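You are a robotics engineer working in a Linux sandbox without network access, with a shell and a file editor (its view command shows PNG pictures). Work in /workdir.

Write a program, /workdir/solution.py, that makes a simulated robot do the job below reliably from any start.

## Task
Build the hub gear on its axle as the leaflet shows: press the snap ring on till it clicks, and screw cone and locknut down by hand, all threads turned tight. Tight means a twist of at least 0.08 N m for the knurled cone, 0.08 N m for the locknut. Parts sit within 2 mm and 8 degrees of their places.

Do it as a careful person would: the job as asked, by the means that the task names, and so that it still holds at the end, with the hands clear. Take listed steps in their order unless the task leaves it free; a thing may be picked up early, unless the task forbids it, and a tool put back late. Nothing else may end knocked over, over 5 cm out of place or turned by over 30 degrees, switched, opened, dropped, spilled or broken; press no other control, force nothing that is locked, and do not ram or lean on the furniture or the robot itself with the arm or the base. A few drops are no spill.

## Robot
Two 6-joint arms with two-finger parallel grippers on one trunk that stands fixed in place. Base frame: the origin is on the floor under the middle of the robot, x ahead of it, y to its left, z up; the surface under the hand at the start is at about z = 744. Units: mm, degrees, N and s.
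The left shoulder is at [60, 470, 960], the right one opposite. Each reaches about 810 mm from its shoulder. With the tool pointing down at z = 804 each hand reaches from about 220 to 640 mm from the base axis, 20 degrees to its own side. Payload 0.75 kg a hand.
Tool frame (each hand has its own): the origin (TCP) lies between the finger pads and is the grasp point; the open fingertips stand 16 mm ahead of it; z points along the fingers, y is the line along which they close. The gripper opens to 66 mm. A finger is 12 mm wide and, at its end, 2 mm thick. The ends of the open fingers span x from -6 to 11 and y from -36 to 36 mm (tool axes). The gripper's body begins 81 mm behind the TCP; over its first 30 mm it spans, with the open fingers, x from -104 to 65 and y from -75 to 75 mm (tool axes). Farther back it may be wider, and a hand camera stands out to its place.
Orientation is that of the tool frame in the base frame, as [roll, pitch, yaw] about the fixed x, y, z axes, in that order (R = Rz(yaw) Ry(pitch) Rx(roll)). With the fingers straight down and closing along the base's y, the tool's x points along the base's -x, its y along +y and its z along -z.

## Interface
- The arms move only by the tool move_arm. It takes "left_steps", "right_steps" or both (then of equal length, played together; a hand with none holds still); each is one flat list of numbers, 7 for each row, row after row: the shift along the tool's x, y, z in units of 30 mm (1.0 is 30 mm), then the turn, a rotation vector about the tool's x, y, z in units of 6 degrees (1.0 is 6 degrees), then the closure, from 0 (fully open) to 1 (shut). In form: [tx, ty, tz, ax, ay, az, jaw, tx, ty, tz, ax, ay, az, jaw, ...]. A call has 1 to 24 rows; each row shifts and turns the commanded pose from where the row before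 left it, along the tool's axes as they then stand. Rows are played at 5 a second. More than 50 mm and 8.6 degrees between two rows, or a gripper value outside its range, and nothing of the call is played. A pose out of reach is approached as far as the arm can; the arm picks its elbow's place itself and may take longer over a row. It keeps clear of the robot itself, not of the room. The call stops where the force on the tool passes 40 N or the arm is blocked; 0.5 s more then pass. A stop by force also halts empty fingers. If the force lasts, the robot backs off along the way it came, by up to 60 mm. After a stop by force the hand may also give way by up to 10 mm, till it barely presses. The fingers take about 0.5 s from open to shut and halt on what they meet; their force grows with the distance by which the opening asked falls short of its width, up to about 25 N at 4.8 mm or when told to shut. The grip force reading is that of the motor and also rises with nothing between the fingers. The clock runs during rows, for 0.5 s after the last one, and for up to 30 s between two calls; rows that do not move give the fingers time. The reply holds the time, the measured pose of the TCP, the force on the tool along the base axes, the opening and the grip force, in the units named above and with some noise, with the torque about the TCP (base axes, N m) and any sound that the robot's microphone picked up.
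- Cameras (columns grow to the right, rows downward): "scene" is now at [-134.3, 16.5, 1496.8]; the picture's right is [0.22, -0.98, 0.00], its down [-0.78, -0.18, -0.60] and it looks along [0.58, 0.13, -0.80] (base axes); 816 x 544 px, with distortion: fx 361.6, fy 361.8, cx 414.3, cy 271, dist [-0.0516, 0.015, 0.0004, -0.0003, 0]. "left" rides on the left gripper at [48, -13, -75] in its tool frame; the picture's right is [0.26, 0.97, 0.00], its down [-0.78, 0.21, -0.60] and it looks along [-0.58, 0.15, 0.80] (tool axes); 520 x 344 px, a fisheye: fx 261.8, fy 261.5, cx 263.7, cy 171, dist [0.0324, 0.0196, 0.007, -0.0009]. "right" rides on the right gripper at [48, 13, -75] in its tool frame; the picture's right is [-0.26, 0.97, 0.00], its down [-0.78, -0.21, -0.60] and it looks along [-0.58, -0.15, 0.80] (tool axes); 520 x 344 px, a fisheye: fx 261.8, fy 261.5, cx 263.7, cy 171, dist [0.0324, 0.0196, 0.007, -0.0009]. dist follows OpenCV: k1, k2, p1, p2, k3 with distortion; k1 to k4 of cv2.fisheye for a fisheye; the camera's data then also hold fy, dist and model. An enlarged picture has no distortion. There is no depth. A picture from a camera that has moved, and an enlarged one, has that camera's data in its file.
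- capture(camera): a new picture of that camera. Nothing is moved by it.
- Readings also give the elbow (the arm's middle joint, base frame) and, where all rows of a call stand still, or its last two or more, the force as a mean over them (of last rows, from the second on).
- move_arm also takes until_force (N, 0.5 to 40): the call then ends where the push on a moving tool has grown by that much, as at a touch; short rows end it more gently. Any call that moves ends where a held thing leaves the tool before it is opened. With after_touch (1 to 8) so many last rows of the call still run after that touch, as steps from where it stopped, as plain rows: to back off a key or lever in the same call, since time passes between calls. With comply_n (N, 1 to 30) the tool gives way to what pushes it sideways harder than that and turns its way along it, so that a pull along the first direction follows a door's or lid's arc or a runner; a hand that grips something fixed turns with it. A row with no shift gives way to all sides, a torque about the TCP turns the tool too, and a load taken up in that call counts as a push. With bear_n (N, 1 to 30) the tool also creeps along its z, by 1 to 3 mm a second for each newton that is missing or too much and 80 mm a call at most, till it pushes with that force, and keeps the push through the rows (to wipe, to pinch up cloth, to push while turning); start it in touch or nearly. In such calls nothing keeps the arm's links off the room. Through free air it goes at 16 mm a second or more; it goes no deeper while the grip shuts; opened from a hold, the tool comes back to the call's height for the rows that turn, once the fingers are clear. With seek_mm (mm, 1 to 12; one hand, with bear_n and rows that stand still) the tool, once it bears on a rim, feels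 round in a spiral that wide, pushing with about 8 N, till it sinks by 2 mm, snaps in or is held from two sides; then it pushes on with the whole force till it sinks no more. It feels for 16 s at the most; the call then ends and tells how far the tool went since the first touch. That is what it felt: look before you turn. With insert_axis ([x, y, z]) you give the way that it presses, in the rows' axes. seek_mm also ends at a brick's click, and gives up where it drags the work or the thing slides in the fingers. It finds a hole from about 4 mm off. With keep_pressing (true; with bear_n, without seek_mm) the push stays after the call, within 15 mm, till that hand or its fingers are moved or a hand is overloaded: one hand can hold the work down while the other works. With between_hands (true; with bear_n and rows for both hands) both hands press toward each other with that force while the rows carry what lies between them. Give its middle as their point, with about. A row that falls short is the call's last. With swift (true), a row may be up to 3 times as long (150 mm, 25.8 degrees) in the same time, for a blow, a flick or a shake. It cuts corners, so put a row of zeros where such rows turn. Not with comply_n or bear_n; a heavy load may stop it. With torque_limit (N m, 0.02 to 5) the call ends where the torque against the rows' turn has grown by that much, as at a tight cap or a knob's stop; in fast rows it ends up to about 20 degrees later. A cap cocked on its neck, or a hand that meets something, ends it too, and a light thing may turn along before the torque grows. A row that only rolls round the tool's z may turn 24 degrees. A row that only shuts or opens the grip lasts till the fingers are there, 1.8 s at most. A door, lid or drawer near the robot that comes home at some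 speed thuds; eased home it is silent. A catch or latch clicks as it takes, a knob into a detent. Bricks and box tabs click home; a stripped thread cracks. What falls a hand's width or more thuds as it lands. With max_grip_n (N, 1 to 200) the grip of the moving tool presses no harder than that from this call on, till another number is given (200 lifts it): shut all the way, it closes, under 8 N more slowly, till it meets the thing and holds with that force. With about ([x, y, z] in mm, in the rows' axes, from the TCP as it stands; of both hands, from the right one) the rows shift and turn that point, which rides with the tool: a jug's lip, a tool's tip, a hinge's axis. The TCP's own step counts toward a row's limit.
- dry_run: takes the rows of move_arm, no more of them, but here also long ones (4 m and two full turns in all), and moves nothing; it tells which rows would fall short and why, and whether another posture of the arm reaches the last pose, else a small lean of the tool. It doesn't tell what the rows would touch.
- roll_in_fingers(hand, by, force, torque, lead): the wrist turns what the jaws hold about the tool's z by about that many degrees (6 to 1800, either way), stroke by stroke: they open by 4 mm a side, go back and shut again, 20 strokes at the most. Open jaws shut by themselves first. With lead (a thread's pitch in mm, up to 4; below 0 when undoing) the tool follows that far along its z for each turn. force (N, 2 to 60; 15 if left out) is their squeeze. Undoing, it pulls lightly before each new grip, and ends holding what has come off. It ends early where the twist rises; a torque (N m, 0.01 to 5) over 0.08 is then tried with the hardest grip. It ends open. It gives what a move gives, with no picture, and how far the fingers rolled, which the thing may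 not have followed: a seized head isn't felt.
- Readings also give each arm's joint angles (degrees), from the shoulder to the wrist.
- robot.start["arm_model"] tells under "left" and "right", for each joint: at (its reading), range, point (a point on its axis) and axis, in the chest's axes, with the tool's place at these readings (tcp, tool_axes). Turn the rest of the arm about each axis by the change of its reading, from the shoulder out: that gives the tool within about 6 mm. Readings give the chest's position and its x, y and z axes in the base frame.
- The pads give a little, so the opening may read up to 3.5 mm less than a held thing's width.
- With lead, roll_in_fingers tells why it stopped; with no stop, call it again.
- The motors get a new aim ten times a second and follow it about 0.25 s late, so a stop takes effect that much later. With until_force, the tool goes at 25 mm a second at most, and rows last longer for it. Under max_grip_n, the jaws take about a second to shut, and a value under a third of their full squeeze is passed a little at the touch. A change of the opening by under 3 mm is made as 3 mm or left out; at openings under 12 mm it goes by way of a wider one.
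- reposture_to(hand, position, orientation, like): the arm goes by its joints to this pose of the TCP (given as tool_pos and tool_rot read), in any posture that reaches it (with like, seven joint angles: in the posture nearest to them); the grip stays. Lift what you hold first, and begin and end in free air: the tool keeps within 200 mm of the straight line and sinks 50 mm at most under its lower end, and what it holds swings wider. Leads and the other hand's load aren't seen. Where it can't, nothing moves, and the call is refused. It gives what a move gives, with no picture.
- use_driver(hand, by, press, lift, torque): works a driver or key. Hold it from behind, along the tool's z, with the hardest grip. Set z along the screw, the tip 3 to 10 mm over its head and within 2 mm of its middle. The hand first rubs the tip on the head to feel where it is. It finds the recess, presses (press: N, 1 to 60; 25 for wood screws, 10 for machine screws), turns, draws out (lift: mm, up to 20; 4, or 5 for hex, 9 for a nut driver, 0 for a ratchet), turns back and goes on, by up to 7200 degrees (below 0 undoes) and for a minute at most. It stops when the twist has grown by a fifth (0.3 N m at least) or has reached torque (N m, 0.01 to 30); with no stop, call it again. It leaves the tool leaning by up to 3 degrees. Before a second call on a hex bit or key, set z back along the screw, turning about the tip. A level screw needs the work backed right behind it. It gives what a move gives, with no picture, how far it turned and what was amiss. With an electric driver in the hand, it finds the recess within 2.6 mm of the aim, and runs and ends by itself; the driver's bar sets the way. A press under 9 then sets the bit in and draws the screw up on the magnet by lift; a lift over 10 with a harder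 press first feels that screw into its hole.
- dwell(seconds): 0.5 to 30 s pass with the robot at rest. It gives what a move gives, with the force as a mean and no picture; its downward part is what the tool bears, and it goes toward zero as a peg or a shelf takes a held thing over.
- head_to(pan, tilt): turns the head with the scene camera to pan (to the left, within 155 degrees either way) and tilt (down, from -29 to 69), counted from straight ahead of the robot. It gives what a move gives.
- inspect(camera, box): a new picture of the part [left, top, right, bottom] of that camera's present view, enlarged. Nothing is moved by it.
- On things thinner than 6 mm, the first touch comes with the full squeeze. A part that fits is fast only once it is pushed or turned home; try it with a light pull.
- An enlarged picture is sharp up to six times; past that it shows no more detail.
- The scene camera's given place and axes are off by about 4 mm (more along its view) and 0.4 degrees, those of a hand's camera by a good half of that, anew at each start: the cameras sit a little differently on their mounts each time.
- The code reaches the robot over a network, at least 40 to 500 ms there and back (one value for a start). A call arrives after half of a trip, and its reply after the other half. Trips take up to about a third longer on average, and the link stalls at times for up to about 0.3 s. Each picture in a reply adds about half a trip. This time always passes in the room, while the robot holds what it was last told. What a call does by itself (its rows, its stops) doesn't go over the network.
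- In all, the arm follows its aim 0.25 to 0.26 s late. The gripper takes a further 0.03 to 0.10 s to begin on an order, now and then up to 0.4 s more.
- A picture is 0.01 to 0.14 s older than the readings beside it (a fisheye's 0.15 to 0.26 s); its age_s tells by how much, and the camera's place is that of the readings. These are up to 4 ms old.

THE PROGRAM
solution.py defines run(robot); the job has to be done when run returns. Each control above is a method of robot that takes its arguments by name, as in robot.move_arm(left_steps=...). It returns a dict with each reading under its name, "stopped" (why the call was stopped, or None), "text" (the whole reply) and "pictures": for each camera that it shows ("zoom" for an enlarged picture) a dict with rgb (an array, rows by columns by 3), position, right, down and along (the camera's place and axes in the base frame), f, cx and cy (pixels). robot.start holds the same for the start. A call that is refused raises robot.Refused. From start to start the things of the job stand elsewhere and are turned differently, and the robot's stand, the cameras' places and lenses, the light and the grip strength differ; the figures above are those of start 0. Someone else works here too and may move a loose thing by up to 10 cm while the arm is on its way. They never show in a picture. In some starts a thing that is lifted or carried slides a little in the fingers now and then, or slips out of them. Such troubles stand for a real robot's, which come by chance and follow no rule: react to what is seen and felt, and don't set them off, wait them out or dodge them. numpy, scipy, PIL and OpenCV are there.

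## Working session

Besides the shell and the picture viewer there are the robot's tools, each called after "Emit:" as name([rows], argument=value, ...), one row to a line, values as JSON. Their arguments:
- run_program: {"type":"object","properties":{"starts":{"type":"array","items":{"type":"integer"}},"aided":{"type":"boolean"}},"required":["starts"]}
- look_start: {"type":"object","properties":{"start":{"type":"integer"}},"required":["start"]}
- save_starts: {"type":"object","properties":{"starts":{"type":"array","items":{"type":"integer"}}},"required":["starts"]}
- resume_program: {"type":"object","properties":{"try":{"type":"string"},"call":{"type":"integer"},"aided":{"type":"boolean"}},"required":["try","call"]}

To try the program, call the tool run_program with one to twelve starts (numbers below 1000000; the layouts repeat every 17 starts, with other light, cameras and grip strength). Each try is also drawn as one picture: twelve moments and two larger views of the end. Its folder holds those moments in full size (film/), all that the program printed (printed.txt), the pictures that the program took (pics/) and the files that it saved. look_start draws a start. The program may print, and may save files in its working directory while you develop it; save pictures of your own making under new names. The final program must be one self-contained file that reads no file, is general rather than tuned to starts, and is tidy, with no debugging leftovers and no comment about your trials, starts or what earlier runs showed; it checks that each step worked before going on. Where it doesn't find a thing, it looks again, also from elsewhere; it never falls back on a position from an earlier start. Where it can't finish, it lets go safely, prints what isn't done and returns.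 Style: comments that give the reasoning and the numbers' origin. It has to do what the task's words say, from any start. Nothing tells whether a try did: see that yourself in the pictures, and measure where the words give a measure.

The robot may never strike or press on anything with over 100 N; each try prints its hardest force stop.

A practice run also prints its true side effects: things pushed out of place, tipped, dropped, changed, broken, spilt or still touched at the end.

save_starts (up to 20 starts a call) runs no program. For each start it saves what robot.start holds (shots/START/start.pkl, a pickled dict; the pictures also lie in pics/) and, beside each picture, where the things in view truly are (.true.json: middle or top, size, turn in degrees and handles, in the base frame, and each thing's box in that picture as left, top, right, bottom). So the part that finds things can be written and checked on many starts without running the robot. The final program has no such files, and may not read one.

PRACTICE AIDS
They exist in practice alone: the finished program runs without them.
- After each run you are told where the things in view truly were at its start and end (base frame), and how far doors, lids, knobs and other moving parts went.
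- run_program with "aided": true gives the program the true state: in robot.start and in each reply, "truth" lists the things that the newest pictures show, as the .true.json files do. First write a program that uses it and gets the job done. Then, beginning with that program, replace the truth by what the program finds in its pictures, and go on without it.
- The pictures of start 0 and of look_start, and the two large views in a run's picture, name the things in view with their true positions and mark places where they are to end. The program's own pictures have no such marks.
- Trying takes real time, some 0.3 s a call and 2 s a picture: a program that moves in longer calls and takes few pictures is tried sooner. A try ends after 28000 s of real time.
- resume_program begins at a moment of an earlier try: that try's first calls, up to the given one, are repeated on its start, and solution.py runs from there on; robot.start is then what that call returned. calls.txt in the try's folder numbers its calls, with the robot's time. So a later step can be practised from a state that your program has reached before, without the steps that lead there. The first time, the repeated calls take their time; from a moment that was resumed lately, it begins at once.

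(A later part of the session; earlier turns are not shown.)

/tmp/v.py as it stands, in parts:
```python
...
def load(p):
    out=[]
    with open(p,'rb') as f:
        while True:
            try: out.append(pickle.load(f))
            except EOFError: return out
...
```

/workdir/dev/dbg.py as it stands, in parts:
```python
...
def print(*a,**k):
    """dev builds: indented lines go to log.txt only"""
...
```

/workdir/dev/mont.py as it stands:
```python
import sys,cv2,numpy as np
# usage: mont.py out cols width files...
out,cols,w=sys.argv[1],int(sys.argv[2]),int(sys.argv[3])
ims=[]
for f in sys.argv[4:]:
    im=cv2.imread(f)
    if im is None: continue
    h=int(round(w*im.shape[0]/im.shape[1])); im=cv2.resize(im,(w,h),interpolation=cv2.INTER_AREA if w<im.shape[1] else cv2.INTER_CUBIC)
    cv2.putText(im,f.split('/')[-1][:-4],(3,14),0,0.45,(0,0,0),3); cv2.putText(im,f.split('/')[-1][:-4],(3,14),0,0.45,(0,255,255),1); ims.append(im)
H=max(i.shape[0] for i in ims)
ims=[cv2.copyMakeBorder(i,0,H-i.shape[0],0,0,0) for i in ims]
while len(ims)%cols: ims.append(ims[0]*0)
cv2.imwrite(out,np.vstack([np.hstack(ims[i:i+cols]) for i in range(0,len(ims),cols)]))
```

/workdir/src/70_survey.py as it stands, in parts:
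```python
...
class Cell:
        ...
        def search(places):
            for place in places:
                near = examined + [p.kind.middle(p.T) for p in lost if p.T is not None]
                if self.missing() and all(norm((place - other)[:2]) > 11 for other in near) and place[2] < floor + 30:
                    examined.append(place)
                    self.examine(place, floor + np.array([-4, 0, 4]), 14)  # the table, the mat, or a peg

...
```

View /workdir/m0.png

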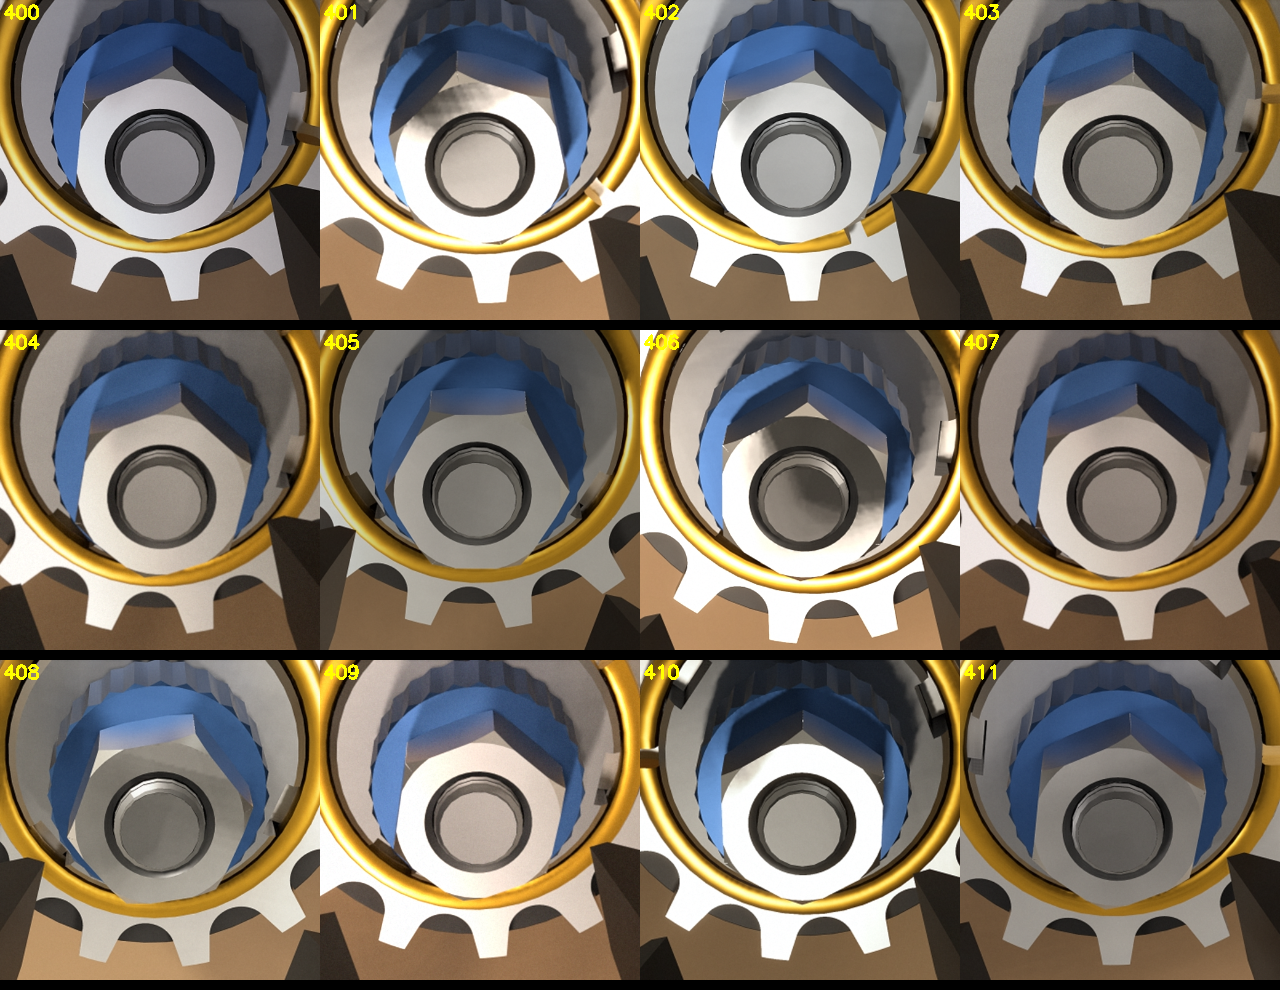

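View /workdir/m1.png

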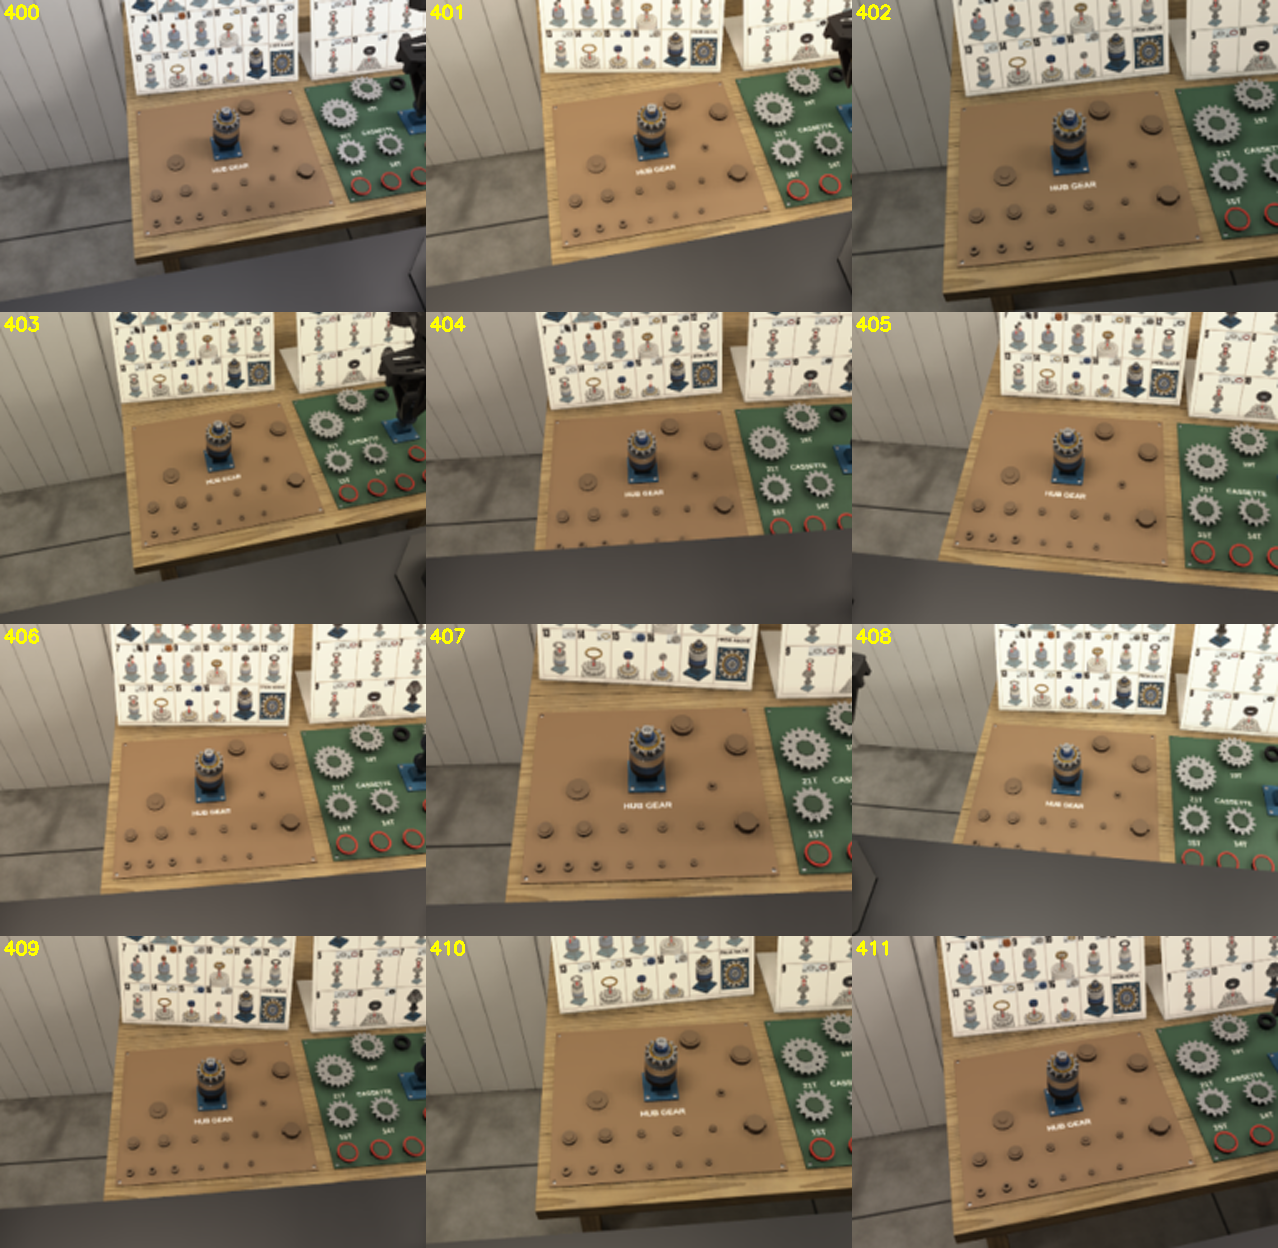

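Emit:
run_program(starts=[412,413,414,415,416,429,430,431,432,433,428,427])

```text
start 412: the program ran to its end; ended at 1949 s after 1498 calls; force stops 0; side effects: none; picture: runs/073_start412/film.png
truly, at the start (base frame, mm): ball cage middle [285.0, 138.0, 753.0], turned -90.0 degrees; ball cage middle [285.0, 75.0, 753.0], turned -90.0 degrees; planet carrier middle [360.0, 88.0, 753.0], turned -90.0 degrees; planet pin middle [274.0, -106.0, 754.0], turned -51.0 degrees; planet gear middle [235.0, 68.0, 749.0], turned -74.0 degrees; planet gear middle [233.0, 24.0, 749.0], turned -72.0 degrees; planet gear middle [242.0, -82.0, 749.0], turned -93.0 degrees; gear ring middle [448.0, 133.0, 755.0], turned -90.0 degrees; pawl middle [206.0, -183.0, 750.0], turned 19.0 degrees; pawl middle [350.0, -168.0, 750.0], turned 55.0 degrees; bronze clutch middle [325.0, 29.0, 750.0], turned -76.0 degrees; ball ring middle [451.0, -10.0, 753.0], turned -103.0 degrees; sprocket driver middle [401.0, -125.0, 755.0], turned -73.0 degrees; dust ring middle [442.0, -195.0, 753.0], turned -90.0 degrees; three-lug sprocket middle [488.0, -100.0, 755.0], turned -90.0 degrees; snap ring middle [285.0, -190.0, 755.0], turned -90.0 degrees
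truly, at the end (base frame, mm): ball cage middle [382.0, -30.0, 825.0], turned 146.0 degrees; ball cage middle [382.0, -30.0, 776.0], turned -139.0 degrees; planet carrier middle [382.0, -30.0, 784.0], turned -88.0 degrees; planet pin middle [399.0, -30.0, 792.0], turned 166.0 degrees; planet gear middle [373.0, -16.0, 794.0], turned 6.0 degrees; planet gear middle [374.0, -44.0, 794.0], turned 150.0 degrees; planet gear middle [399.0, -30.0, 794.0], turned -83.0 degrees; gear ring middle [382.0, -30.0, 800.0], turned -89.0 degrees; pawl middle [400.0, -30.0, 812.0], turned -89.0 degrees; pawl middle [365.0, -30.0, 812.0], turned 91.0 degrees; bronze clutch middle [382.0, -30.0, 812.0], turned -88.0 degrees; ball ring middle [382.0, -30.0, 815.0], turned -29.0 degrees; sprocket driver middle [382.0, -30.0, 831.0], turned -90.0 degrees; dust ring middle [382.0, -30.0, 833.0], turned -29.0 degrees; three-lug sprocket middle [382.0, -30.0, 836.0], turned -89.0 degrees; snap ring middle [382.0, -30.0, 840.0], turned 54.0 degrees
Done: the hub is built, the snap ring has clicked, and cone and locknut are tight.

start 413: the program ran to its end; ended at 2480 s after 1545 calls; force stops 0; side effects: none; picture: runs/073_start413/film.png
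truly, at the start (base frame, mm): ball cage middle [385.0, 88.0, 753.0], turned -90.0 degrees; ball cage middle [341.0, 27.0, 747.0], turned -87.0 degrees; planet carrier middle [460.0, 37.0, 753.0], turned -97.0 degrees; planet gear middle [323.0, -36.0, 751.0], turned -94.0 degrees; planet pin middle [424.0, -147.0, 754.0], turned -28.0 degrees; planet gear middle [345.0, -183.0, 749.0], turned -96.0 degrees; planet pin middle [450.0, 90.0, 754.0], turned -145.0 degrees; planet gear middle [322.0, -148.0, 753.0], turned -90.0 degrees; gear ring middle [541.0, 84.0, 755.0], turned -99.0 degrees; pawl middle [477.0, -233.0, 750.0], turned 79.0 degrees; bronze clutch middle [377.0, -20.0, 752.0], turned -86.0 degrees; ball ring middle [587.0, -9.0, 753.0], turned 23.0 degrees; sprocket driver middle [477.0, -159.0, 755.0], turned -102.0 degrees; dust ring middle [542.0, -245.0, 753.0], turned -90.0 degrees; three-lug sprocket middle [588.0, -150.0, 755.0], turned -90.0 degrees; snap ring middle [385.0, -240.0, 755.0], turned -90.0 degrees
truly, at the end (base frame, mm): ball cage middle [482.0, -80.0, 825.0], turned -65.0 degrees; ball cage middle [482.0, -80.0, 776.0], turned 171.0 degrees; planet carrier middle [482.0, -80.0, 784.0], turned 152.0 degrees; planet gear middle [498.0, -79.0, 794.0], turned -178.0 degrees; planet pin middle [473.0, -66.0, 792.0], turned -77.0 degrees; planet gear middle [474.0, -94.0, 794.0], turned 7.0 degrees; planet gear middle [473.0, -65.0, 794.0], turned 170.0 degrees; gear ring middle [482.0, -80.0, 800.0], turned -91.0 degrees; pawl middle [499.0, -81.0, 812.0], turned -91.0 degrees; bronze clutch middle [482.0, -80.0, 812.0], turned -178.0 degrees; ball ring middle [482.0, -80.0, 815.0], turned 30.0 degrees; sprocket driver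 middle [482.0, -80.0, 831.0], turned -91.0 degrees; dust ring middle [482.0, -80.0, 833.0], turned -96.0 degrees; three-lug sprocket middle [482.0, -80.0, 836.0], turned -90.0 degrees; snap ring middle [482.0, -80.0, 840.0], turned 149.0 degrees; knurled cone middle [482.0, -80.0, 847.0], turned -30.0 degrees
Done: the hub is built, the snap ring has clicked, and cone and locknut are tight.

start 414: the program ran to its end; ended at 2762 s after 1943 calls; force stops 0; side effects: none; picture: runs/073_start414/film.png
truly, at the start (base frame, mm): ball cage middle [335.0, 238.0, 753.0], turned -90.0 degrees; ball cage middle [335.0, 175.0, 753.0], turned -90.0 degrees; planet carrier middle [410.0, 188.0, 753.0], turned -90.0 degrees; planet pin middle [383.0, 237.0, 754.0], turned -141.0 degrees; planet gear middle [292.0, 143.0, 749.0], turned -97.0 degrees; planet pin middle [346.0, 110.0, 754.0], turned -50.0 degrees; planet gear middle [346.0, 80.0, 749.0], turned -100.0 degrees; planet pin middle [353.0, 140.0, 754.0], turned 60.0 degrees; planet gear middle [287.0, -60.0, 749.0], turned -90.0 degrees; gear ring middle [503.0, 240.0, 755.0], turned -95.0 degrees; pawl middle [390.0, 127.0, 750.0], turned 110.0 degrees; pawl middle [553.0, -64.0, 750.0], turned -74.0 degrees; bronze clutch middle [430.0, -6.0, 750.0], turned -86.0 degrees; ball ring middle [516.0, 133.0, 753.0], turned 62.0 degrees; sprocket driver middle [402.0, -78.0, 755.0], turned -86.0 degrees; dust ring middle [492.0, -95.0, 753.0], turned -90.0 degrees
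truly, at the end (base frame, mm): ball cage middle [432.0, 70.0, 825.0], turned 162.0 degrees; ball cage middle [432.0, 70.0, 776.0], turned 54.0 degrees; planet carrier middle [432.0, 70.0, 784.0], turned -90.0 degrees; planet gear middle [423.0, 56.0, 794.0], turned 159.0 degrees; planet gear middle [423.0, 84.0, 794.0], turned -121.0 degrees; planet gear middle [449.0, 70.0, 794.0], turned -44.0 degrees; gear ring middle [432.0, 70.0, 800.0], turned -89.0 degrees; pawl middle [414.0, 70.0, 812.0], turned 91.0 degrees; ball ring middle [432.0, 70.0, 815.0], turned 116.0 degrees; sprocket driver middle [432.0, 70.0, 831.0], turned -88.0 degrees; dust ring middle [432.0, 70.0, 833.0], turned -49.0 degrees; three-lug sprocket middle [432.0, 70.0, 836.0], turned -88.0 degrees; snap ring middle [432.0, 70.0, 840.0], turned -166.0 degrees; knurled cone middle [432.0, 70.0, 847.0], turned -95.0 degrees; locknut middle [432.0, 70.0, 856.0], turned -149.0 degrees; cassette spacer middle [274.0, -400.0, 755.0], turned -90.0 degrees
Trouble: the pawl is not where it was.
Done: the hub is built, the snap ring has clicked, and cone and locknut are tight.

start 415: the program ran to its end; ended at 3345 s after 2909 calls; force stops 0; side effects: none; picture: runs/073_start415/film.png
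truly, at the start (base frame, mm): ball cage middle [385.0, 138.0, 753.0], turned -90.0 degrees; ball cage middle [385.0, 75.0, 753.0], turned -90.0 degrees; planet carrier middle [460.0, 88.0, 753.0], turned -90.0 degrees; planet gear middle [342.0, 50.0, 749.0], turned -68.0 degrees; planet gear middle [418.0, 18.0, 749.0], turned -90.0 degrees; planet gear middle [326.0, -34.0, 749.0], turned -85.0 degrees; gear ring middle [555.0, 123.0, 755.0], turned -95.0 degrees; pawl middle [339.0, -179.0, 750.0], turned 70.0 degrees; pawl middle [535.0, -82.0, 750.0], turned 155.0 degrees; bronze clutch middle [365.0, -4.0, 750.0], turned -106.0 degrees; ball ring middle [595.0, 17.0, 753.0], turned -113.0 degrees; sprocket driver middle [457.0, -177.0, 755.0], turned -87.0 degrees; dust ring middle [542.0, -195.0, 753.0], turned -90.0 degrees; three-lug sprocket middle [588.0, -100.0, 755.0], turned -90.0 degrees; snap ring middle [385.0, -190.0, 755.0], turned -90.0 degrees; knurled cone middle [452.0, -121.0, 748.0], turned -81.0 degrees
truly, at the end (base frame, mm): ball cage middle [482.0, -30.0, 825.0], turned -169.0 degrees; ball cage middle [482.0, -30.0, 776.0], turned 56.0 degrees; planet carrier middle [482.0, -30.0, 784.0], turned 29.0 degrees; planet gear middle [474.0, -15.0, 794.0], turned -125.0 degrees; planet gear middle [499.0, -30.0, 794.0], turned -115.0 degrees; planet gear middle [473.0, -44.0, 794.0], turned -112.0 degrees; gear ring middle [482.0, -30.0, 800.0], turned -93.0 degrees; pawl middle [499.0, -31.0, 812.0], turned -93.0 degrees; bronze clutch middle [482.0, -30.0, 812.0], turned -94.0 degrees; ball ring middle [482.0, -30.0, 815.0], turned -135.0 degrees; sprocket driver middle [482.0, -30.0, 831.0], turned 25.0 degrees; dust ring middle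 [482.0, -30.0, 833.0], turned -101.0 degrees; three-lug sprocket middle [482.0, -30.0, 836.0], turned -96.0 degrees; snap ring middle [482.0, -30.0, 840.0], turned -23.0 degrees; knurled cone middle [482.0, -30.0, 847.0], turned -117.0 degrees; locknut middle [482.0, -30.0, 856.0], turned 30.0 degrees
Done: the hub is built, the snap ring has clicked, and cone and locknut are tight.

start 416: the program ran to its end; ended at 2035 s after 1407 calls; force stops 0; side effects: none; picture: runs/073_start416/film.png
truly, at the start (base frame, mm): ball cage middle [335.0, 38.0, 753.0], turned -90.0 degrees; ball cage middle [286.0, -44.0, 751.0], turned -86.0 degrees; planet carrier middle [410.0, -12.0, 753.0], turned -90.0 degrees; planet pin middle [344.0, -11.0, 754.0], turned -8.0 degrees; planet gear middle [294.0, -113.0, 749.0], turned -64.0 degrees; planet pin middle [413.0, -60.0, 754.0], turned 21.0 degrees; planet gear middle [367.0, -114.0, 749.0], turned -75.0 degrees; planet gear middle [399.0, -209.0, 749.0], turned -73.0 degrees; gear ring middle [489.0, 18.0, 755.0], turned -164.0 degrees; pawl middle [477.0, -96.0, 750.0], turned 160.0 degrees; pawl middle [485.0, -180.0, 750.0], turned -99.0 degrees; bronze clutch middle [332.0, -69.0, 752.0], turned -79.0 degrees; ball ring middle [536.0, -80.0, 753.0], turned -91.0 degrees; sprocket driver middle [418.0, -275.0, 755.0], turned -72.0 degrees; dust ring middle [492.0, -295.0, 753.0], turned -90.0 degrees; three-lug sprocket middle [538.0, -200.0, 755.0], turned -90.0 degrees
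truly, at the end (base frame, mm): ball cage middle [432.0, -130.0, 825.0], turned -163.0 degrees; ball cage middle [432.0, -130.0, 776.0], turned -20.0 degrees; planet carrier middle [432.0, -130.0, 784.0], turned -92.0 degrees; planet gear middle [423.0, -144.0, 794.0], turned 170.0 degrees; planet gear middle [448.0, -131.0, 794.0], turned 74.0 degrees; planet gear middle [425.0, -115.0, 794.0], turned -31.0 degrees; gear ring middle [432.0, -130.0, 800.0], turned -91.0 degrees; bronze clutch middle [432.0, -130.0, 812.0], turned 179.0 degrees; ball ring middle [432.0, -130.0, 815.0], turned 172.0 degrees; sprocket driver middle [432.0, -130.0, 831.0], turned 30.0 degrees; dust ring middle [432.0, -130.0, 833.0], turned -156.0 degrees; three-lug sprocket middle [432.0, -130.0, 836.0], turned 29.0 degrees; snap ring middle [432.0, -130.0, 840.0], turned -37.0 degrees; knurled cone middle [432.0, -130.0, 847.0], turned 20.0 degrees; locknut middle [432.0, -130.0, 856.0], turned 150.0 degrees; fifteen-tooth cog middle [358.0, -402.0, 761.0], turned -90.0 degrees
Done: the hub is built, the snap ring has clicked, and cone and locknut are tight.

start 429: the program ran to its end; ended at 2339 s after 1527 calls; force stops 0; side effects: none; picture: runs/073_start429/film.png
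truly, at the start (base frame, mm): ball cage middle [285.0, 138.0, 753.0], turned -90.0 degrees; ball cage middle [285.0, 75.0, 753.0], turned -90.0 degrees; planet carrier middle [360.0, 88.0, 753.0], turned -90.0 degrees; planet pin middle [274.0, -106.0, 754.0], turned -51.0 degrees; planet gear middle [235.0, 68.0, 749.0], turned -74.0 degrees; planet gear middle [233.0, 24.0, 749.0], turned -72.0 degrees; planet gear middle [242.0, -82.0, 749.0], turned -93.0 degrees; gear ring middle [448.0, 133.0, 755.0], turned -90.0 degrees; pawl middle [206.0, -183.0, 750.0], turned 19.0 degrees; pawl middle [350.0, -168.0, 750.0], turned 55.0 degrees; bronze clutch middle [325.0, 29.0, 750.0], turned -76.0 degrees; ball ring middle [451.0, -10.0, 753.0], turned -103.0 degrees; sprocket driver middle [401.0, -125.0, 755.0], turned -73.0 degrees; dust ring middle [442.0, -195.0, 753.0], turned -90.0 degrees; three-lug sprocket middle [488.0, -100.0, 755.0], turned -90.0 degrees; snap ring middle [285.0, -190.0, 755.0], turned -90.0 degrees
truly, at the end (base frame, mm): ball cage middle [382.0, -30.0, 825.0], turned 110.0 degrees; ball cage middle [382.0, -30.0, 776.0], turned -126.0 degrees; planet carrier middle [382.0, -30.0, 784.0], turned -90.0 degrees; planet pin middle [399.0, -30.0, 792.0], turned 164.0 degrees; planet gear middle [374.0, -15.0, 794.0], turned -2.0 degrees; planet gear middle [373.0, -44.0, 794.0], turned 148.0 degrees; planet gear middle [399.0, -30.0, 794.0], turned -84.0 degrees; gear ring middle [382.0, -30.0, 800.0], turned -89.0 degrees; pawl middle [400.0, -30.0, 812.0], turned -90.0 degrees; pawl middle [365.0, -30.0, 812.0], turned 91.0 degrees; bronze clutch middle [382.0, -30.0, 812.0], turned -89.0 degrees; ball ring middle [382.0, -30.0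, 815.0], turned -29.0 degrees; sprocket driver middle [382.0, -30.0, 831.0], turned -89.0 degrees; dust ring middle [382.0, -30.0, 833.0], turned -86.0 degrees; three-lug sprocket middle [382.0, -30.0, 836.0], turned -89.0 degrees; snap ring middle [382.0, -30.0, 840.0], turned 49.0 degrees
Done: the hub is built, the snap ring has clicked, and cone and locknut are tight.

start 430: the program ran to its end; ended at 3931 s after 2186 calls; force stops 0; side effects: none; picture: runs/073_start430/film.png
truly, at the start (base frame, mm): ball cage middle [385.0, 88.0, 753.0], turned -90.0 degrees; ball cage middle [341.0, 27.0, 747.0], turned -87.0 degrees; planet carrier middle [460.0, 37.0, 753.0], turned -97.0 degrees; planet gear middle [323.0, -36.0, 751.0], turned -94.0 degrees; planet gear middle [345.0, -183.0, 749.0], turned -96.0 degrees; planet pin middle [450.0, 90.0, 754.0], turned -145.0 degrees; planet gear middle [322.0, -148.0, 753.0], turned -90.0 degrees; gear ring middle [541.0, 84.0, 755.0], turned -99.0 degrees; pawl middle [477.0, -233.0, 750.0], turned 79.0 degrees; pawl middle [536.0, -148.0, 750.0], turned -147.0 degrees; bronze clutch middle [377.0, -20.0, 752.0], turned -86.0 degrees; ball ring middle [587.0, -9.0, 753.0], turned 23.0 degrees; sprocket driver middle [477.0, -159.0, 755.0], turned -102.0 degrees; dust ring middle [542.0, -245.0, 753.0], turned -90.0 degrees; three-lug sprocket middle [588.0, -150.0, 755.0], turned -90.0 degrees; snap ring middle [385.0, -240.0, 755.0], turned -90.0 degrees
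truly, at the end (base frame, mm): ball cage middle [482.0, -80.0, 825.0], turned -53.0 degrees; ball cage middle [482.0, -80.0, 776.0], turned -167.0 degrees; planet carrier middle [482.0, -80.0, 784.0], turned 150.0 degrees; planet gear middle [499.0, -80.0, 794.0], turned -174.0 degrees; planet gear middle [474.0, -94.0, 794.0], turned 6.0 degrees; planet gear middle [474.0, -65.0, 794.0], turned -159.0 degrees; gear ring middle [482.0, -80.0, 800.0], turned -91.0 degrees; bronze clutch middle [482.0, -80.0, 812.0], turned 178.0 degrees; ball ring middle [482.0, -80.0, 815.0], turned -68.0 degrees; sprocket driver middle [482.0, -80.0, 831.0], turned 149.0 degrees; dust ring middle [482.0, -80.0, 833.0], turned -73.0 degrees; three-lug sprocket middle [482.0, -80.0, 836.0], turned -91.0 degrees; snap ring middle [482.0, -80.0, 840.0], turned 154.0 degrees; knurled cone middle [482.0, -80.0, 847.0], turned -47.0 degrees; locknut middle [482.0, -80.0, 856.0], turned -150.0 degrees; cassette spacer middle [324.0, -412.0, 755.0], turned -90.0 degrees
Trouble: the fingers did not get hold of the bronze clutch.
Trouble: the left arm was stopped: stopped in row 13 (left hand): the held thing left the tool; the commanded pose is now the measured one.
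Trouble: the right arm was stopped: stopped in row 6 (right hand): the held thing left the tool; the commanded pose is now the measured one.
Trouble: the ball ring is not where it was.
Trouble: no ball ring is to be seen.
Done: the hub is built, the snap ring has clicked, and cone and locknut are tight.

start 431: the program ran to its end; ended at 1985 s after 1553 calls; force stops 0; side effects: none; picture: runs/073_start431/film.png
truly, at the start (base frame, mm): ball cage middle [335.0, 238.0, 753.0], turned -90.0 degrees; ball cage middle [335.0, 175.0, 753.0], turned -90.0 degrees; planet carrier middle [410.0, 188.0, 753.0], turned -90.0 degrees; planet pin middle [383.0, 237.0, 754.0], turned -141.0 degrees; planet gear middle [292.0, 143.0, 749.0], turned -97.0 degrees; planet pin middle [346.0, 110.0, 754.0], turned -50.0 degrees; planet gear middle [346.0, 80.0, 749.0], turned -100.0 degrees; planet pin middle [353.0, 140.0, 754.0], turned 60.0 degrees; planet gear middle [287.0, -60.0, 749.0], turned -90.0 degrees; gear ring middle [503.0, 240.0, 755.0], turned -95.0 degrees; pawl middle [390.0, 127.0, 750.0], turned 110.0 degrees; pawl middle [553.0, -64.0, 750.0], turned -74.0 degrees; bronze clutch middle [430.0, -6.0, 750.0], turned -86.0 degrees; ball ring middle [516.0, 133.0, 753.0], turned 62.0 degrees; sprocket driver middle [402.0, -78.0, 755.0], turned -86.0 degrees; dust ring middle [492.0, -95.0, 753.0], turned -90.0 degrees
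truly, at the end (base frame, mm): ball cage middle [432.0, 70.0, 825.0], turned 127.0 degrees; ball cage middle [432.0, 70.0, 776.0], turned 54.0 degrees; planet carrier middle [432.0, 70.0, 784.0], turned 153.0 degrees; planet gear middle [424.0, 55.0, 794.0], turned 14.0 degrees; planet gear middle [449.0, 71.0, 794.0], turned -81.0 degrees; planet gear middle [422.0, 84.0, 794.0], turned -89.0 degrees; gear ring middle [433.0, 70.0, 800.0], turned -90.0 degrees; pawl middle [415.0, 70.0, 812.0], turned 90.0 degrees; bronze clutch middle [432.0, 70.0, 812.0], turned -90.0 degrees; ball ring middle [432.0, 71.0, 815.0], turned 45.0 degrees; sprocket driver middle [432.0, 70.0, 831.0], turned -89.0 degrees; dust ring middle [432.0, 71.0, 833.0], turned -53.0 degrees; three-lug sprocket middle [432.0, 70.0, 836.0], turned -89.0 degrees; snap ring middle [432.0, 70.0, 840.0], turned -137.0 degrees; knurled cone middle [432.0, 70.0, 847.0], turned -95.0 degrees; locknut middle [432.0, 70.0, 856.0], turned -90.0 degrees
Done: the hub is built, the snap ring has clicked, and cone and locknut are tight.

start 432: the program ran to its end; ended at 2770 s after 1857 calls; force stops 0; side effects: none; picture: runs/073_start432/film.png
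truly, at the start (base frame, mm): ball cage middle [385.0, 138.0, 753.0], turned -90.0 degrees; ball cage middle [385.0, 75.0, 753.0], turned -90.0 degrees; planet carrier middle [460.0, 88.0, 753.0], turned -90.0 degrees; planet pin middle [508.0, -108.0, 754.0], turned 88.0 degrees; planet gear middle [342.0, 50.0, 749.0], turned -68.0 degrees; planet pin middle [499.0, 30.0, 754.0], turned -149.0 degrees; planet gear middle [418.0, 18.0, 749.0], turned -90.0 degrees; planet pin middle [491.0, 135.0, 754.0], turned -18.0 degrees; planet gear middle [326.0, -34.0, 749.0], turned -84.0 degrees; gear ring middle [555.0, 123.0, 755.0], turned -95.0 degrees; pawl middle [339.0, -179.0, 750.0], turned 70.0 degrees; bronze clutch middle [365.0, -4.0, 750.0], turned -106.0 degrees; ball ring middle [595.0, 17.0, 753.0], turned -113.0 degrees; sprocket driver middle [457.0, -177.0, 755.0], turned -87.0 degrees; dust ring middle [542.0, -195.0, 753.0], turned -90.0 degrees; three-lug sprocket middle [588.0, -100.0, 755.0], turned -90.0 degrees
truly, at the end (base frame, mm): ball cage middle [482.0, -30.0, 825.0], turned -162.0 degrees; ball cage middle [482.0, -30.0, 776.0], turned -32.0 degrees; planet carrier middle [482.0, -30.0, 784.0], turned 31.0 degrees; planet gear middle [474.0, -15.0, 794.0], turned -129.0 degrees; planet gear middle [499.0, -30.0, 794.0], turned -112.0 degrees; planet gear middle [474.0, -44.0, 794.0], turned -110.0 degrees; gear ring middle [482.0, -30.0, 800.0], turned -92.0 degrees; pawl middle [499.0, -31.0, 812.0], turned -91.0 degrees; bronze clutch middle [482.0, -30.0, 812.0], turned -178.0 degrees; ball ring middle [482.0, -30.0, 815.0], turned -97.0 degrees; sprocket driver middle [482.0, -30.0, 831.0], turned 31.0 degrees; dust ring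 middle [482.0, -30.0, 833.0], turned -46.0 degrees; three-lug sprocket middle [482.0, -30.0, 836.0], turned -89.0 degrees; snap ring middle [482.0, -30.0, 840.0], turned -9.0 degrees; knurled cone middle [482.0, -30.0, 847.0], turned -116.0 degrees; locknut middle [482.0, -30.0, 856.0], turned 30.0 degrees
Done: the hub is built, the snap ring has clicked, and cone and locknut are tight.

start 433: the program ran to its end; ended at 4500 s after 1397 calls; force stops 0; side effects: none; picture: runs/073_start433/film.png
truly, at the start (base frame, mm): ball cage middle [335.0, 38.0, 753.0], turned -90.0 degrees; ball cage middle [286.0, -44.0, 751.0], turned -86.0 degrees; planet carrier middle [410.0, -12.0, 753.0], turned -90.0 degrees; planet gear middle [294.0, -113.0, 749.0], turned -64.0 degrees; planet gear middle [367.0, -114.0, 749.0], turned -75.0 degrees; planet gear middle [399.0, -209.0, 749.0], turned -73.0 degrees; gear ring middle [489.0, 18.0, 755.0], turned -164.0 degrees; pawl middle [485.0, -180.0, 750.0], turned -99.0 degrees; bronze clutch middle [332.0, -69.0, 752.0], turned -79.0 degrees; ball ring middle [536.0, -80.0, 753.0], turned -91.0 degrees; sprocket driver middle [418.0, -275.0, 755.0], turned -72.0 degrees; dust ring middle [492.0, -295.0, 753.0], turned -90.0 degrees; three-lug sprocket middle [538.0, -200.0, 755.0], turned -90.0 degrees; snap ring middle [335.0, -290.0, 755.0], turned -90.0 degrees; knurled cone middle [314.0, -163.0, 748.0], turned -99.0 degrees; locknut middle [327.0, -238.0, 748.0], turned -64.0 degrees
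truly, at the end (base frame, mm): ball cage middle [335.0, 38.0, 753.0], turned -90.0 degrees; ball cage middle [432.0, -130.0, 776.0], turned -16.0 degrees; planet carrier middle [432.0, -130.0, 784.0], turned -87.0 degrees; planet gear middle [425.0, -145.0, 794.0], turned 19.0 degrees; planet gear middle [449.0, -129.0, 794.0], turned 169.0 degrees; planet gear middle [423.0, -116.0, 794.0], turned -82.0 degrees; gear ring middle [501.0, -40.0, 763.0], turned 25.0 degrees; pawl middle [531.0, -81.0, 746.0], turned 129.0 degrees; pawl middle [485.0, -180.0, 750.0], turned -99.0 degrees; bronze clutch middle [332.0, -69.0, 752.0], turned -79.0 degrees; ball ring middle [538.0, -80.0, 753.0], turned -91.0 degrees; sprocket driver middle [418.0, -275.0, 755.0], turned -72.0 degrees; dust ring middle [492.0, -295.0, 753.0], turned -90.0 degrees; three-lug sprocket middle [538.0, -200.0, 755.0], turned -90.0 degrees; snap ring middle [335.0, -290.0, 755.0], turned -90.0 degrees; knurled cone middle [314.0, -163.0, 748.0], turned -99.0 degrees
Trouble: the right arm was stopped: stopped in row 19 (right hand): the held thing left the tool; the commanded pose is now the measured one.
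Trouble: no gear ring is to be seen.
Trouble: no gear ring is to be seen.
Trouble: no gear ring is to be seen.
Trouble: no gear ring is to be seen.
Trouble: no gear ring is to be seen.
Trouble: no gear ring is to be seen.
Trouble: no gear ring is to be seen.
Not done: the gear ring could not be fitted, so this and all later steps of the leaflet are left.

start 428: the program ran to its end; ended at 2052 s after 1673 calls; force stops 0; side effects: none; picture: runs/073_start428/film.png
truly, at the start (base frame, mm): ball cage middle [435.0, 38.0, 753.0], turned -90.0 degrees; ball cage middle [435.0, -25.0, 753.0], turned -90.0 degrees; planet carrier middle [510.0, -12.0, 753.0], turned -90.0 degrees; planet pin middle [527.0, 37.0, 754.0], turned 54.0 degrees; planet gear middle [381.0, -60.0, 749.0], turned -104.0 degrees; planet gear middle [406.0, -120.0, 749.0], turned -87.0 degrees; planet gear middle [378.0, -186.0, 751.0], turned -97.0 degrees; gear ring middle [617.0, 31.0, 755.0], turned -104.0 degrees; pawl middle [559.0, -73.0, 750.0], turned -154.0 degrees; pawl middle [384.0, -280.0, 750.0], turned 45.0 degrees; bronze clutch middle [450.0, -73.0, 750.0], turned -101.0 degrees; ball ring middle [638.0, -114.0, 753.0], turned -115.0 degrees; sprocket driver middle [511.0, -221.0, 755.0], turned -54.0 degrees; dust ring middle [592.0, -295.0, 753.0], turned -90.0 degrees; three-lug sprocket middle [638.0, -200.0, 755.0], turned -90.0 degrees; snap ring middle [435.0, -290.0, 755.0], turned -90.0 degrees
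truly, at the end (base frame, mm): ball cage middle [532.0, -130.0, 825.0], turned -112.0 degrees; ball cage middle [532.0, -130.0, 776.0], turned -60.0 degrees; planet carrier middle [532.0, -130.0, 784.0], turned 147.0 degrees; planet gear middle [548.0, -131.0, 794.0], turned -46.0 degrees; planet gear middle [524.0, -115.0, 794.0], turned 49.0 degrees; planet gear middle [523.0, -144.0, 794.0], turned -106.0 degrees; gear ring middle [532.0, -130.0, 800.0], turned -91.0 degrees; pawl middle [515.0, -130.0, 812.0], turned 89.0 degrees; ball ring middle [532.0, -130.0, 815.0], turned -85.0 degrees; sprocket driver middle [532.0, -130.0, 831.0], turned -90.0 degrees; dust ring middle [532.0, -130.0, 833.0], turned -97.0 degrees; three-lug sprocket middle [532.0, -130.0, 836.0], turned -90.0 degrees; snap ring middle [532.0, -130.0, 840.0], turned 161.0 degrees; knurled cone middle [532.0, -130.0, 847.0], turned -60.0 degrees; locknut middle [532.0, -130.0, 856.0], turned 30.0 degrees; cassette spacer middle [374.0, -462.0, 755.0], turned -90.0 degrees
Done: the hub is built, the snap ring has clicked, and cone and locknut are tight.

start 427: the program ran to its end; ended at 2174 s after 1664 calls; force stops 0; side effects: none; picture: runs/073_start427/film.png
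truly, at the start (base frame, mm): ball cage middle [362.0, 82.0, 750.0], turned -82.0 degrees; ball cage middle [385.0, 25.0, 753.0], turned -90.0 degrees; planet carrier middle [460.0, 38.0, 753.0], turned -90.0 degrees; planet pin middle [402.0, -127.0, 754.0], turned -14.0 degrees; planet gear middle [332.0, -55.0, 751.0], turned -113.0 degrees; planet gear middle [322.0, -98.0, 753.0], turned -90.0 degrees; planet gear middle [328.0, -238.0, 749.0], turned -94.0 degrees; gear ring middle [561.0, 106.0, 755.0], turned 176.0 degrees; pawl middle [448.0, -156.0, 750.0], turned 59.0 degrees; bronze clutch middle [385.0, -38.0, 754.0], turned -90.0 degrees; ball ring middle [548.0, -44.0, 753.0], turned -87.0 degrees; sprocket driver middle [442.0, -217.0, 755.0], turned -90.0 degrees; dust ring middle [542.0, -245.0, 753.0], turned -90.0 degrees; three-lug sprocket middle [588.0, -150.0, 755.0], turned -90.0 degrees; snap ring middle [385.0, -240.0, 755.0], turned -90.0 degrees; knurled cone middle [367.0, -119.0, 748.0], turned -95.0 degrees
truly, at the end (base frame, mm): ball cage middle [482.0, -80.0, 825.0], turned -46.0 degrees; ball cage middle [482.0, -80.0, 776.0], turned -58.0 degrees; planet carrier middle [482.0, -80.0, 784.0], turned 153.0 degrees; planet pin middle [499.0, -79.0, 792.0], turned 98.0 degrees; planet gear middle [499.0, -79.0, 794.0], turned -76.0 degrees; planet gear middle [474.0, -95.0, 794.0], turned 146.0 degrees; planet gear middle [473.0, -66.0, 794.0], turned 112.0 degrees; gear ring middle [482.0, -80.0, 800.0], turned 91.0 degrees; pawl middle [499.0, -79.0, 812.0], turned -89.0 degrees; bronze clutch middle [482.0, -80.0, 812.0], turned -179.0 degrees; ball ring middle [482.0, -80.0, 815.0], turned -97.0 degrees; sprocket driver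 middle [482.0, -80.0, 831.0], turned 30.0 degrees; dust ring middle [482.0, -80.0, 833.0], turned -73.0 degrees; three-lug sprocket middle [482.0, -80.0, 836.0], turned -90.0 degrees; snap ring middle [482.0, -80.0, 840.0], turned 162.0 degrees; knurled cone middle [482.0, -80.0, 847.0], turned -42.0 degrees
Done: the hub is built, the snap ring has clicked, and cone and locknut are tight.
```

```bash
cd /workdir; python3 - <<'E'
import glob,re,cv2,numpy as np,json
fs=sorted(glob.glob('runs/073_start433/pics/*_zoom.png'),key=lambda f:int(re.search(r'(\d+)_zoom',f).group(1)))
print(len(fs))
# pictures whose optical axis passes near the ring's true end place
P=np.array([501,-40,763.]); out=[]
for f in fs:
    j=json.load(open(f[:-4]+'.json'))
    pos=np.array(j['position']); R=np.stack([j['right'],j['down'],j['along']],1)
    p=(P-pos)@R; im=cv2.imread(f); u=j['f']*p[:2]/p[2]+[j['cx'],j['cy']]
    if p[2]>0 and 0<u[0]<im.shape[1] and 0<u[1]<im.shape[0]: out.append((f,round(p[2]),u.round()))
print(len(out)); print([(re.search(r'(\d+)_zoom',f).group(1),d) for f,d,u in out][:70])
open('/tmp/l.txt','w').write('\n'.join(f for f,d,u in out))
E
grep -n "" runs/073_start433/calls.txt | awk 'NR%100==0' | head -20; python3 dev/mont.py m0.png 4 320 $(tail -12 /tmp/l.txt)
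```

```text
340
113
[('006', 966), ('013', 244), ('065', 332), ('067', 332), ('075', 326), ('079', 349), ('081', 349), ('085', 340), ('111', 962), ('112', 962), ('116', 962), ('295', 132), ('305', 130), ('481', 962), ('485', 962), ('494', 159), ('498', 159), ('507', 228), ('524', 126), ('528', 124), ('561', 137), ('566', 130), ('592', 322), ('596', 311), ('604', 247), ('608', 236), ('617', 140), ('621', 135), ('631', 962), ('635', 962), ('643', 159), ('658', 227), ('674', 127), ('679', 124), ('711', 137), ('715', 128), ('747', 324), ('751', 313), ('759', 247), ('763', 234), ('771', 137), ('775', 131), ('784', 962), ('788', 962), ('796', 159), ('799', 228), ('815', 125), ('819', 123), ('850', 137), ('854', 129), ('886', 323), ('890', 311), ('897', 247), ('901', 235), ('910', 135), ('914', 131), ('922', 962), ('926', 962), ('934', 160), ('937', 229), ('953', 126), ('957', 124), ('988', 135), ('992', 129), ('1016', 324), ('1020', 312), ('1027', 247), ('1031', 236), ('1038', 149), ('1059', 133)]
100:100 197.4 s move_arm
200:200 326.8 s move_arm
300:300 455.5 s move_arm
400:400 582.1 s move_arm
500:500 927.7 s move_arm
600:600 1305.4 s inspect
700:700 1741.6 s move_arm
800:800 2192.3 s move_arm
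900:900 2554.0 s move_arm
1000:1000 2933.2 s inspect
1100:1100 3365.2 s move_arm
1200:1200 3761.2 s move_arm
1300:1300 4138.2 s move_arm
```

View /workdir/m0.png

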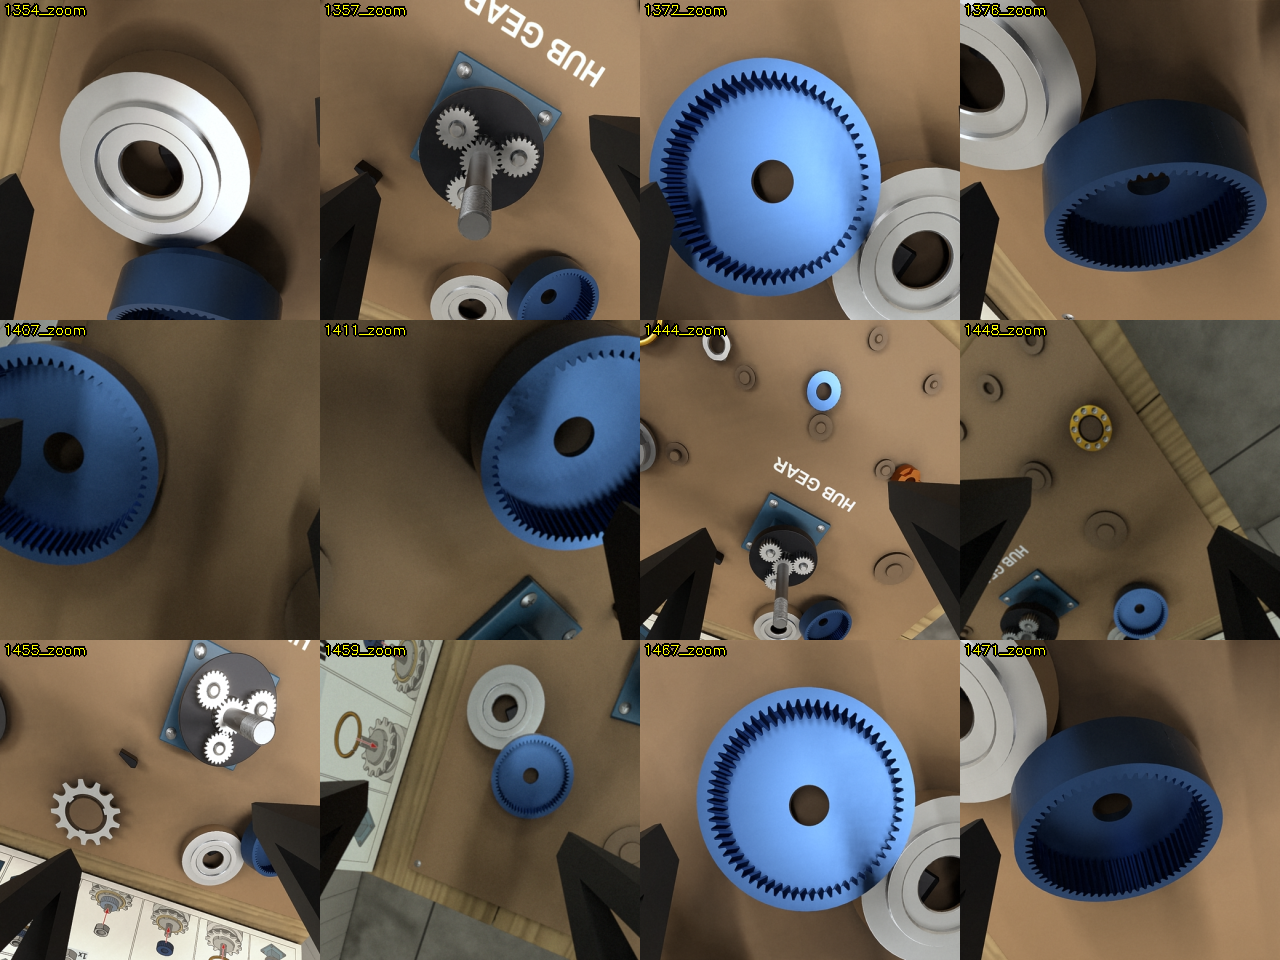

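```bash
cd /workdir; python3 - <<'E'
import glob,re,cv2,numpy as np
S=[412,413,414,415,416,429,430,431,432,428,427,433]
tiles=[]
for s in S:
    fs=sorted(glob.glob(f'runs/073_start{s}/pics/*_zoom.png'),key=lambda f:int(re.search(r'(\d+)_zoom',f).group(1)))
    im=cv2.imread(fs[-1]); h=int(320*im.shape[0]/im.shape[1]); im=cv2.resize(im,(320,h))
    t=np.zeros((330,320,3),np.uint8); t[:min(h,330)]=im[:330]
    cv2.putText(t,str(s),(3,18),0,0.6,(0,255,255),2); tiles.append(t)
cv2.imwrite('m0.png',np.vstack([np.hstack(tiles[i:i+4]) for i in (0,4,8)]))
tiles=[]
for s in S:
    f=sorted(glob.glob(f'runs/073_start{s}/film/11_*.png'))[0]
    im=cv2.imread(f); H,W=im.shape[:2]; c=im[int(H*.28):int(H*.72),int(W*.3):int(W*.7)]
    c=cv2.resize(c,(426,312),interpolation=cv2.INTER_CUBIC); cv2.putText(c,str(s),(3,18),0,0.6,(0,255,255),2); tiles.append(c)
cv2.imwrite('m1.png',np.vstack([np.hstack(tiles[i:i+3]) for i in (0,3,6,9)]))
E
md5sum solution.py final_072.py runs/072_start400/solution.py runs/073_start433/solution.py; grep -h "Trouble" runs/07[23]_*/printed.txt | sed 's/stopped in row [0-9]* ([a-z ]*)//' | cut -c1-90 | sort | uniq -c; grep -l "left the tool" runs/07[23]_*/printed.txt
```

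```text
17c020660635a29d8820c45735bb12fb  solution.py
17c020660635a29d8820c45735bb12fb  final_072.py
17c020660635a29d8820c45735bb12fb  runs/072_start400/solution.py
17c020660635a29d8820c45735bb12fb  runs/073_start433/solution.py
      1 Trouble: no ball ring is to be seen.
      7 Trouble: no gear ring is to be seen.
      1 Trouble: the ball cage does not go into its place.
      1 Trouble: the ball cage is not where it was.
      1 Trouble: the ball ring is not where it was.
      1 Trouble: the fingers did not get hold of the bronze clutch.
      1 Trouble: the fingers did not get hold of the knurled cone.
      1 Trouble: the left arm was stopped: : the held thing left the tool; the commanded pose is n
      1 Trouble: the pawl is not where it was.
      1 Trouble: the planet gear is not where it was.
      4 Trouble: the right arm was stopped: : the held thing left the tool; the commanded pose is 
      1 Trouble: the sprocket driver is not where it was.
runs/072_start404/printed.txt
runs/072_start406/printed.txt
runs/073_start430/printed.txt
runs/073_start433/printed.txt
```

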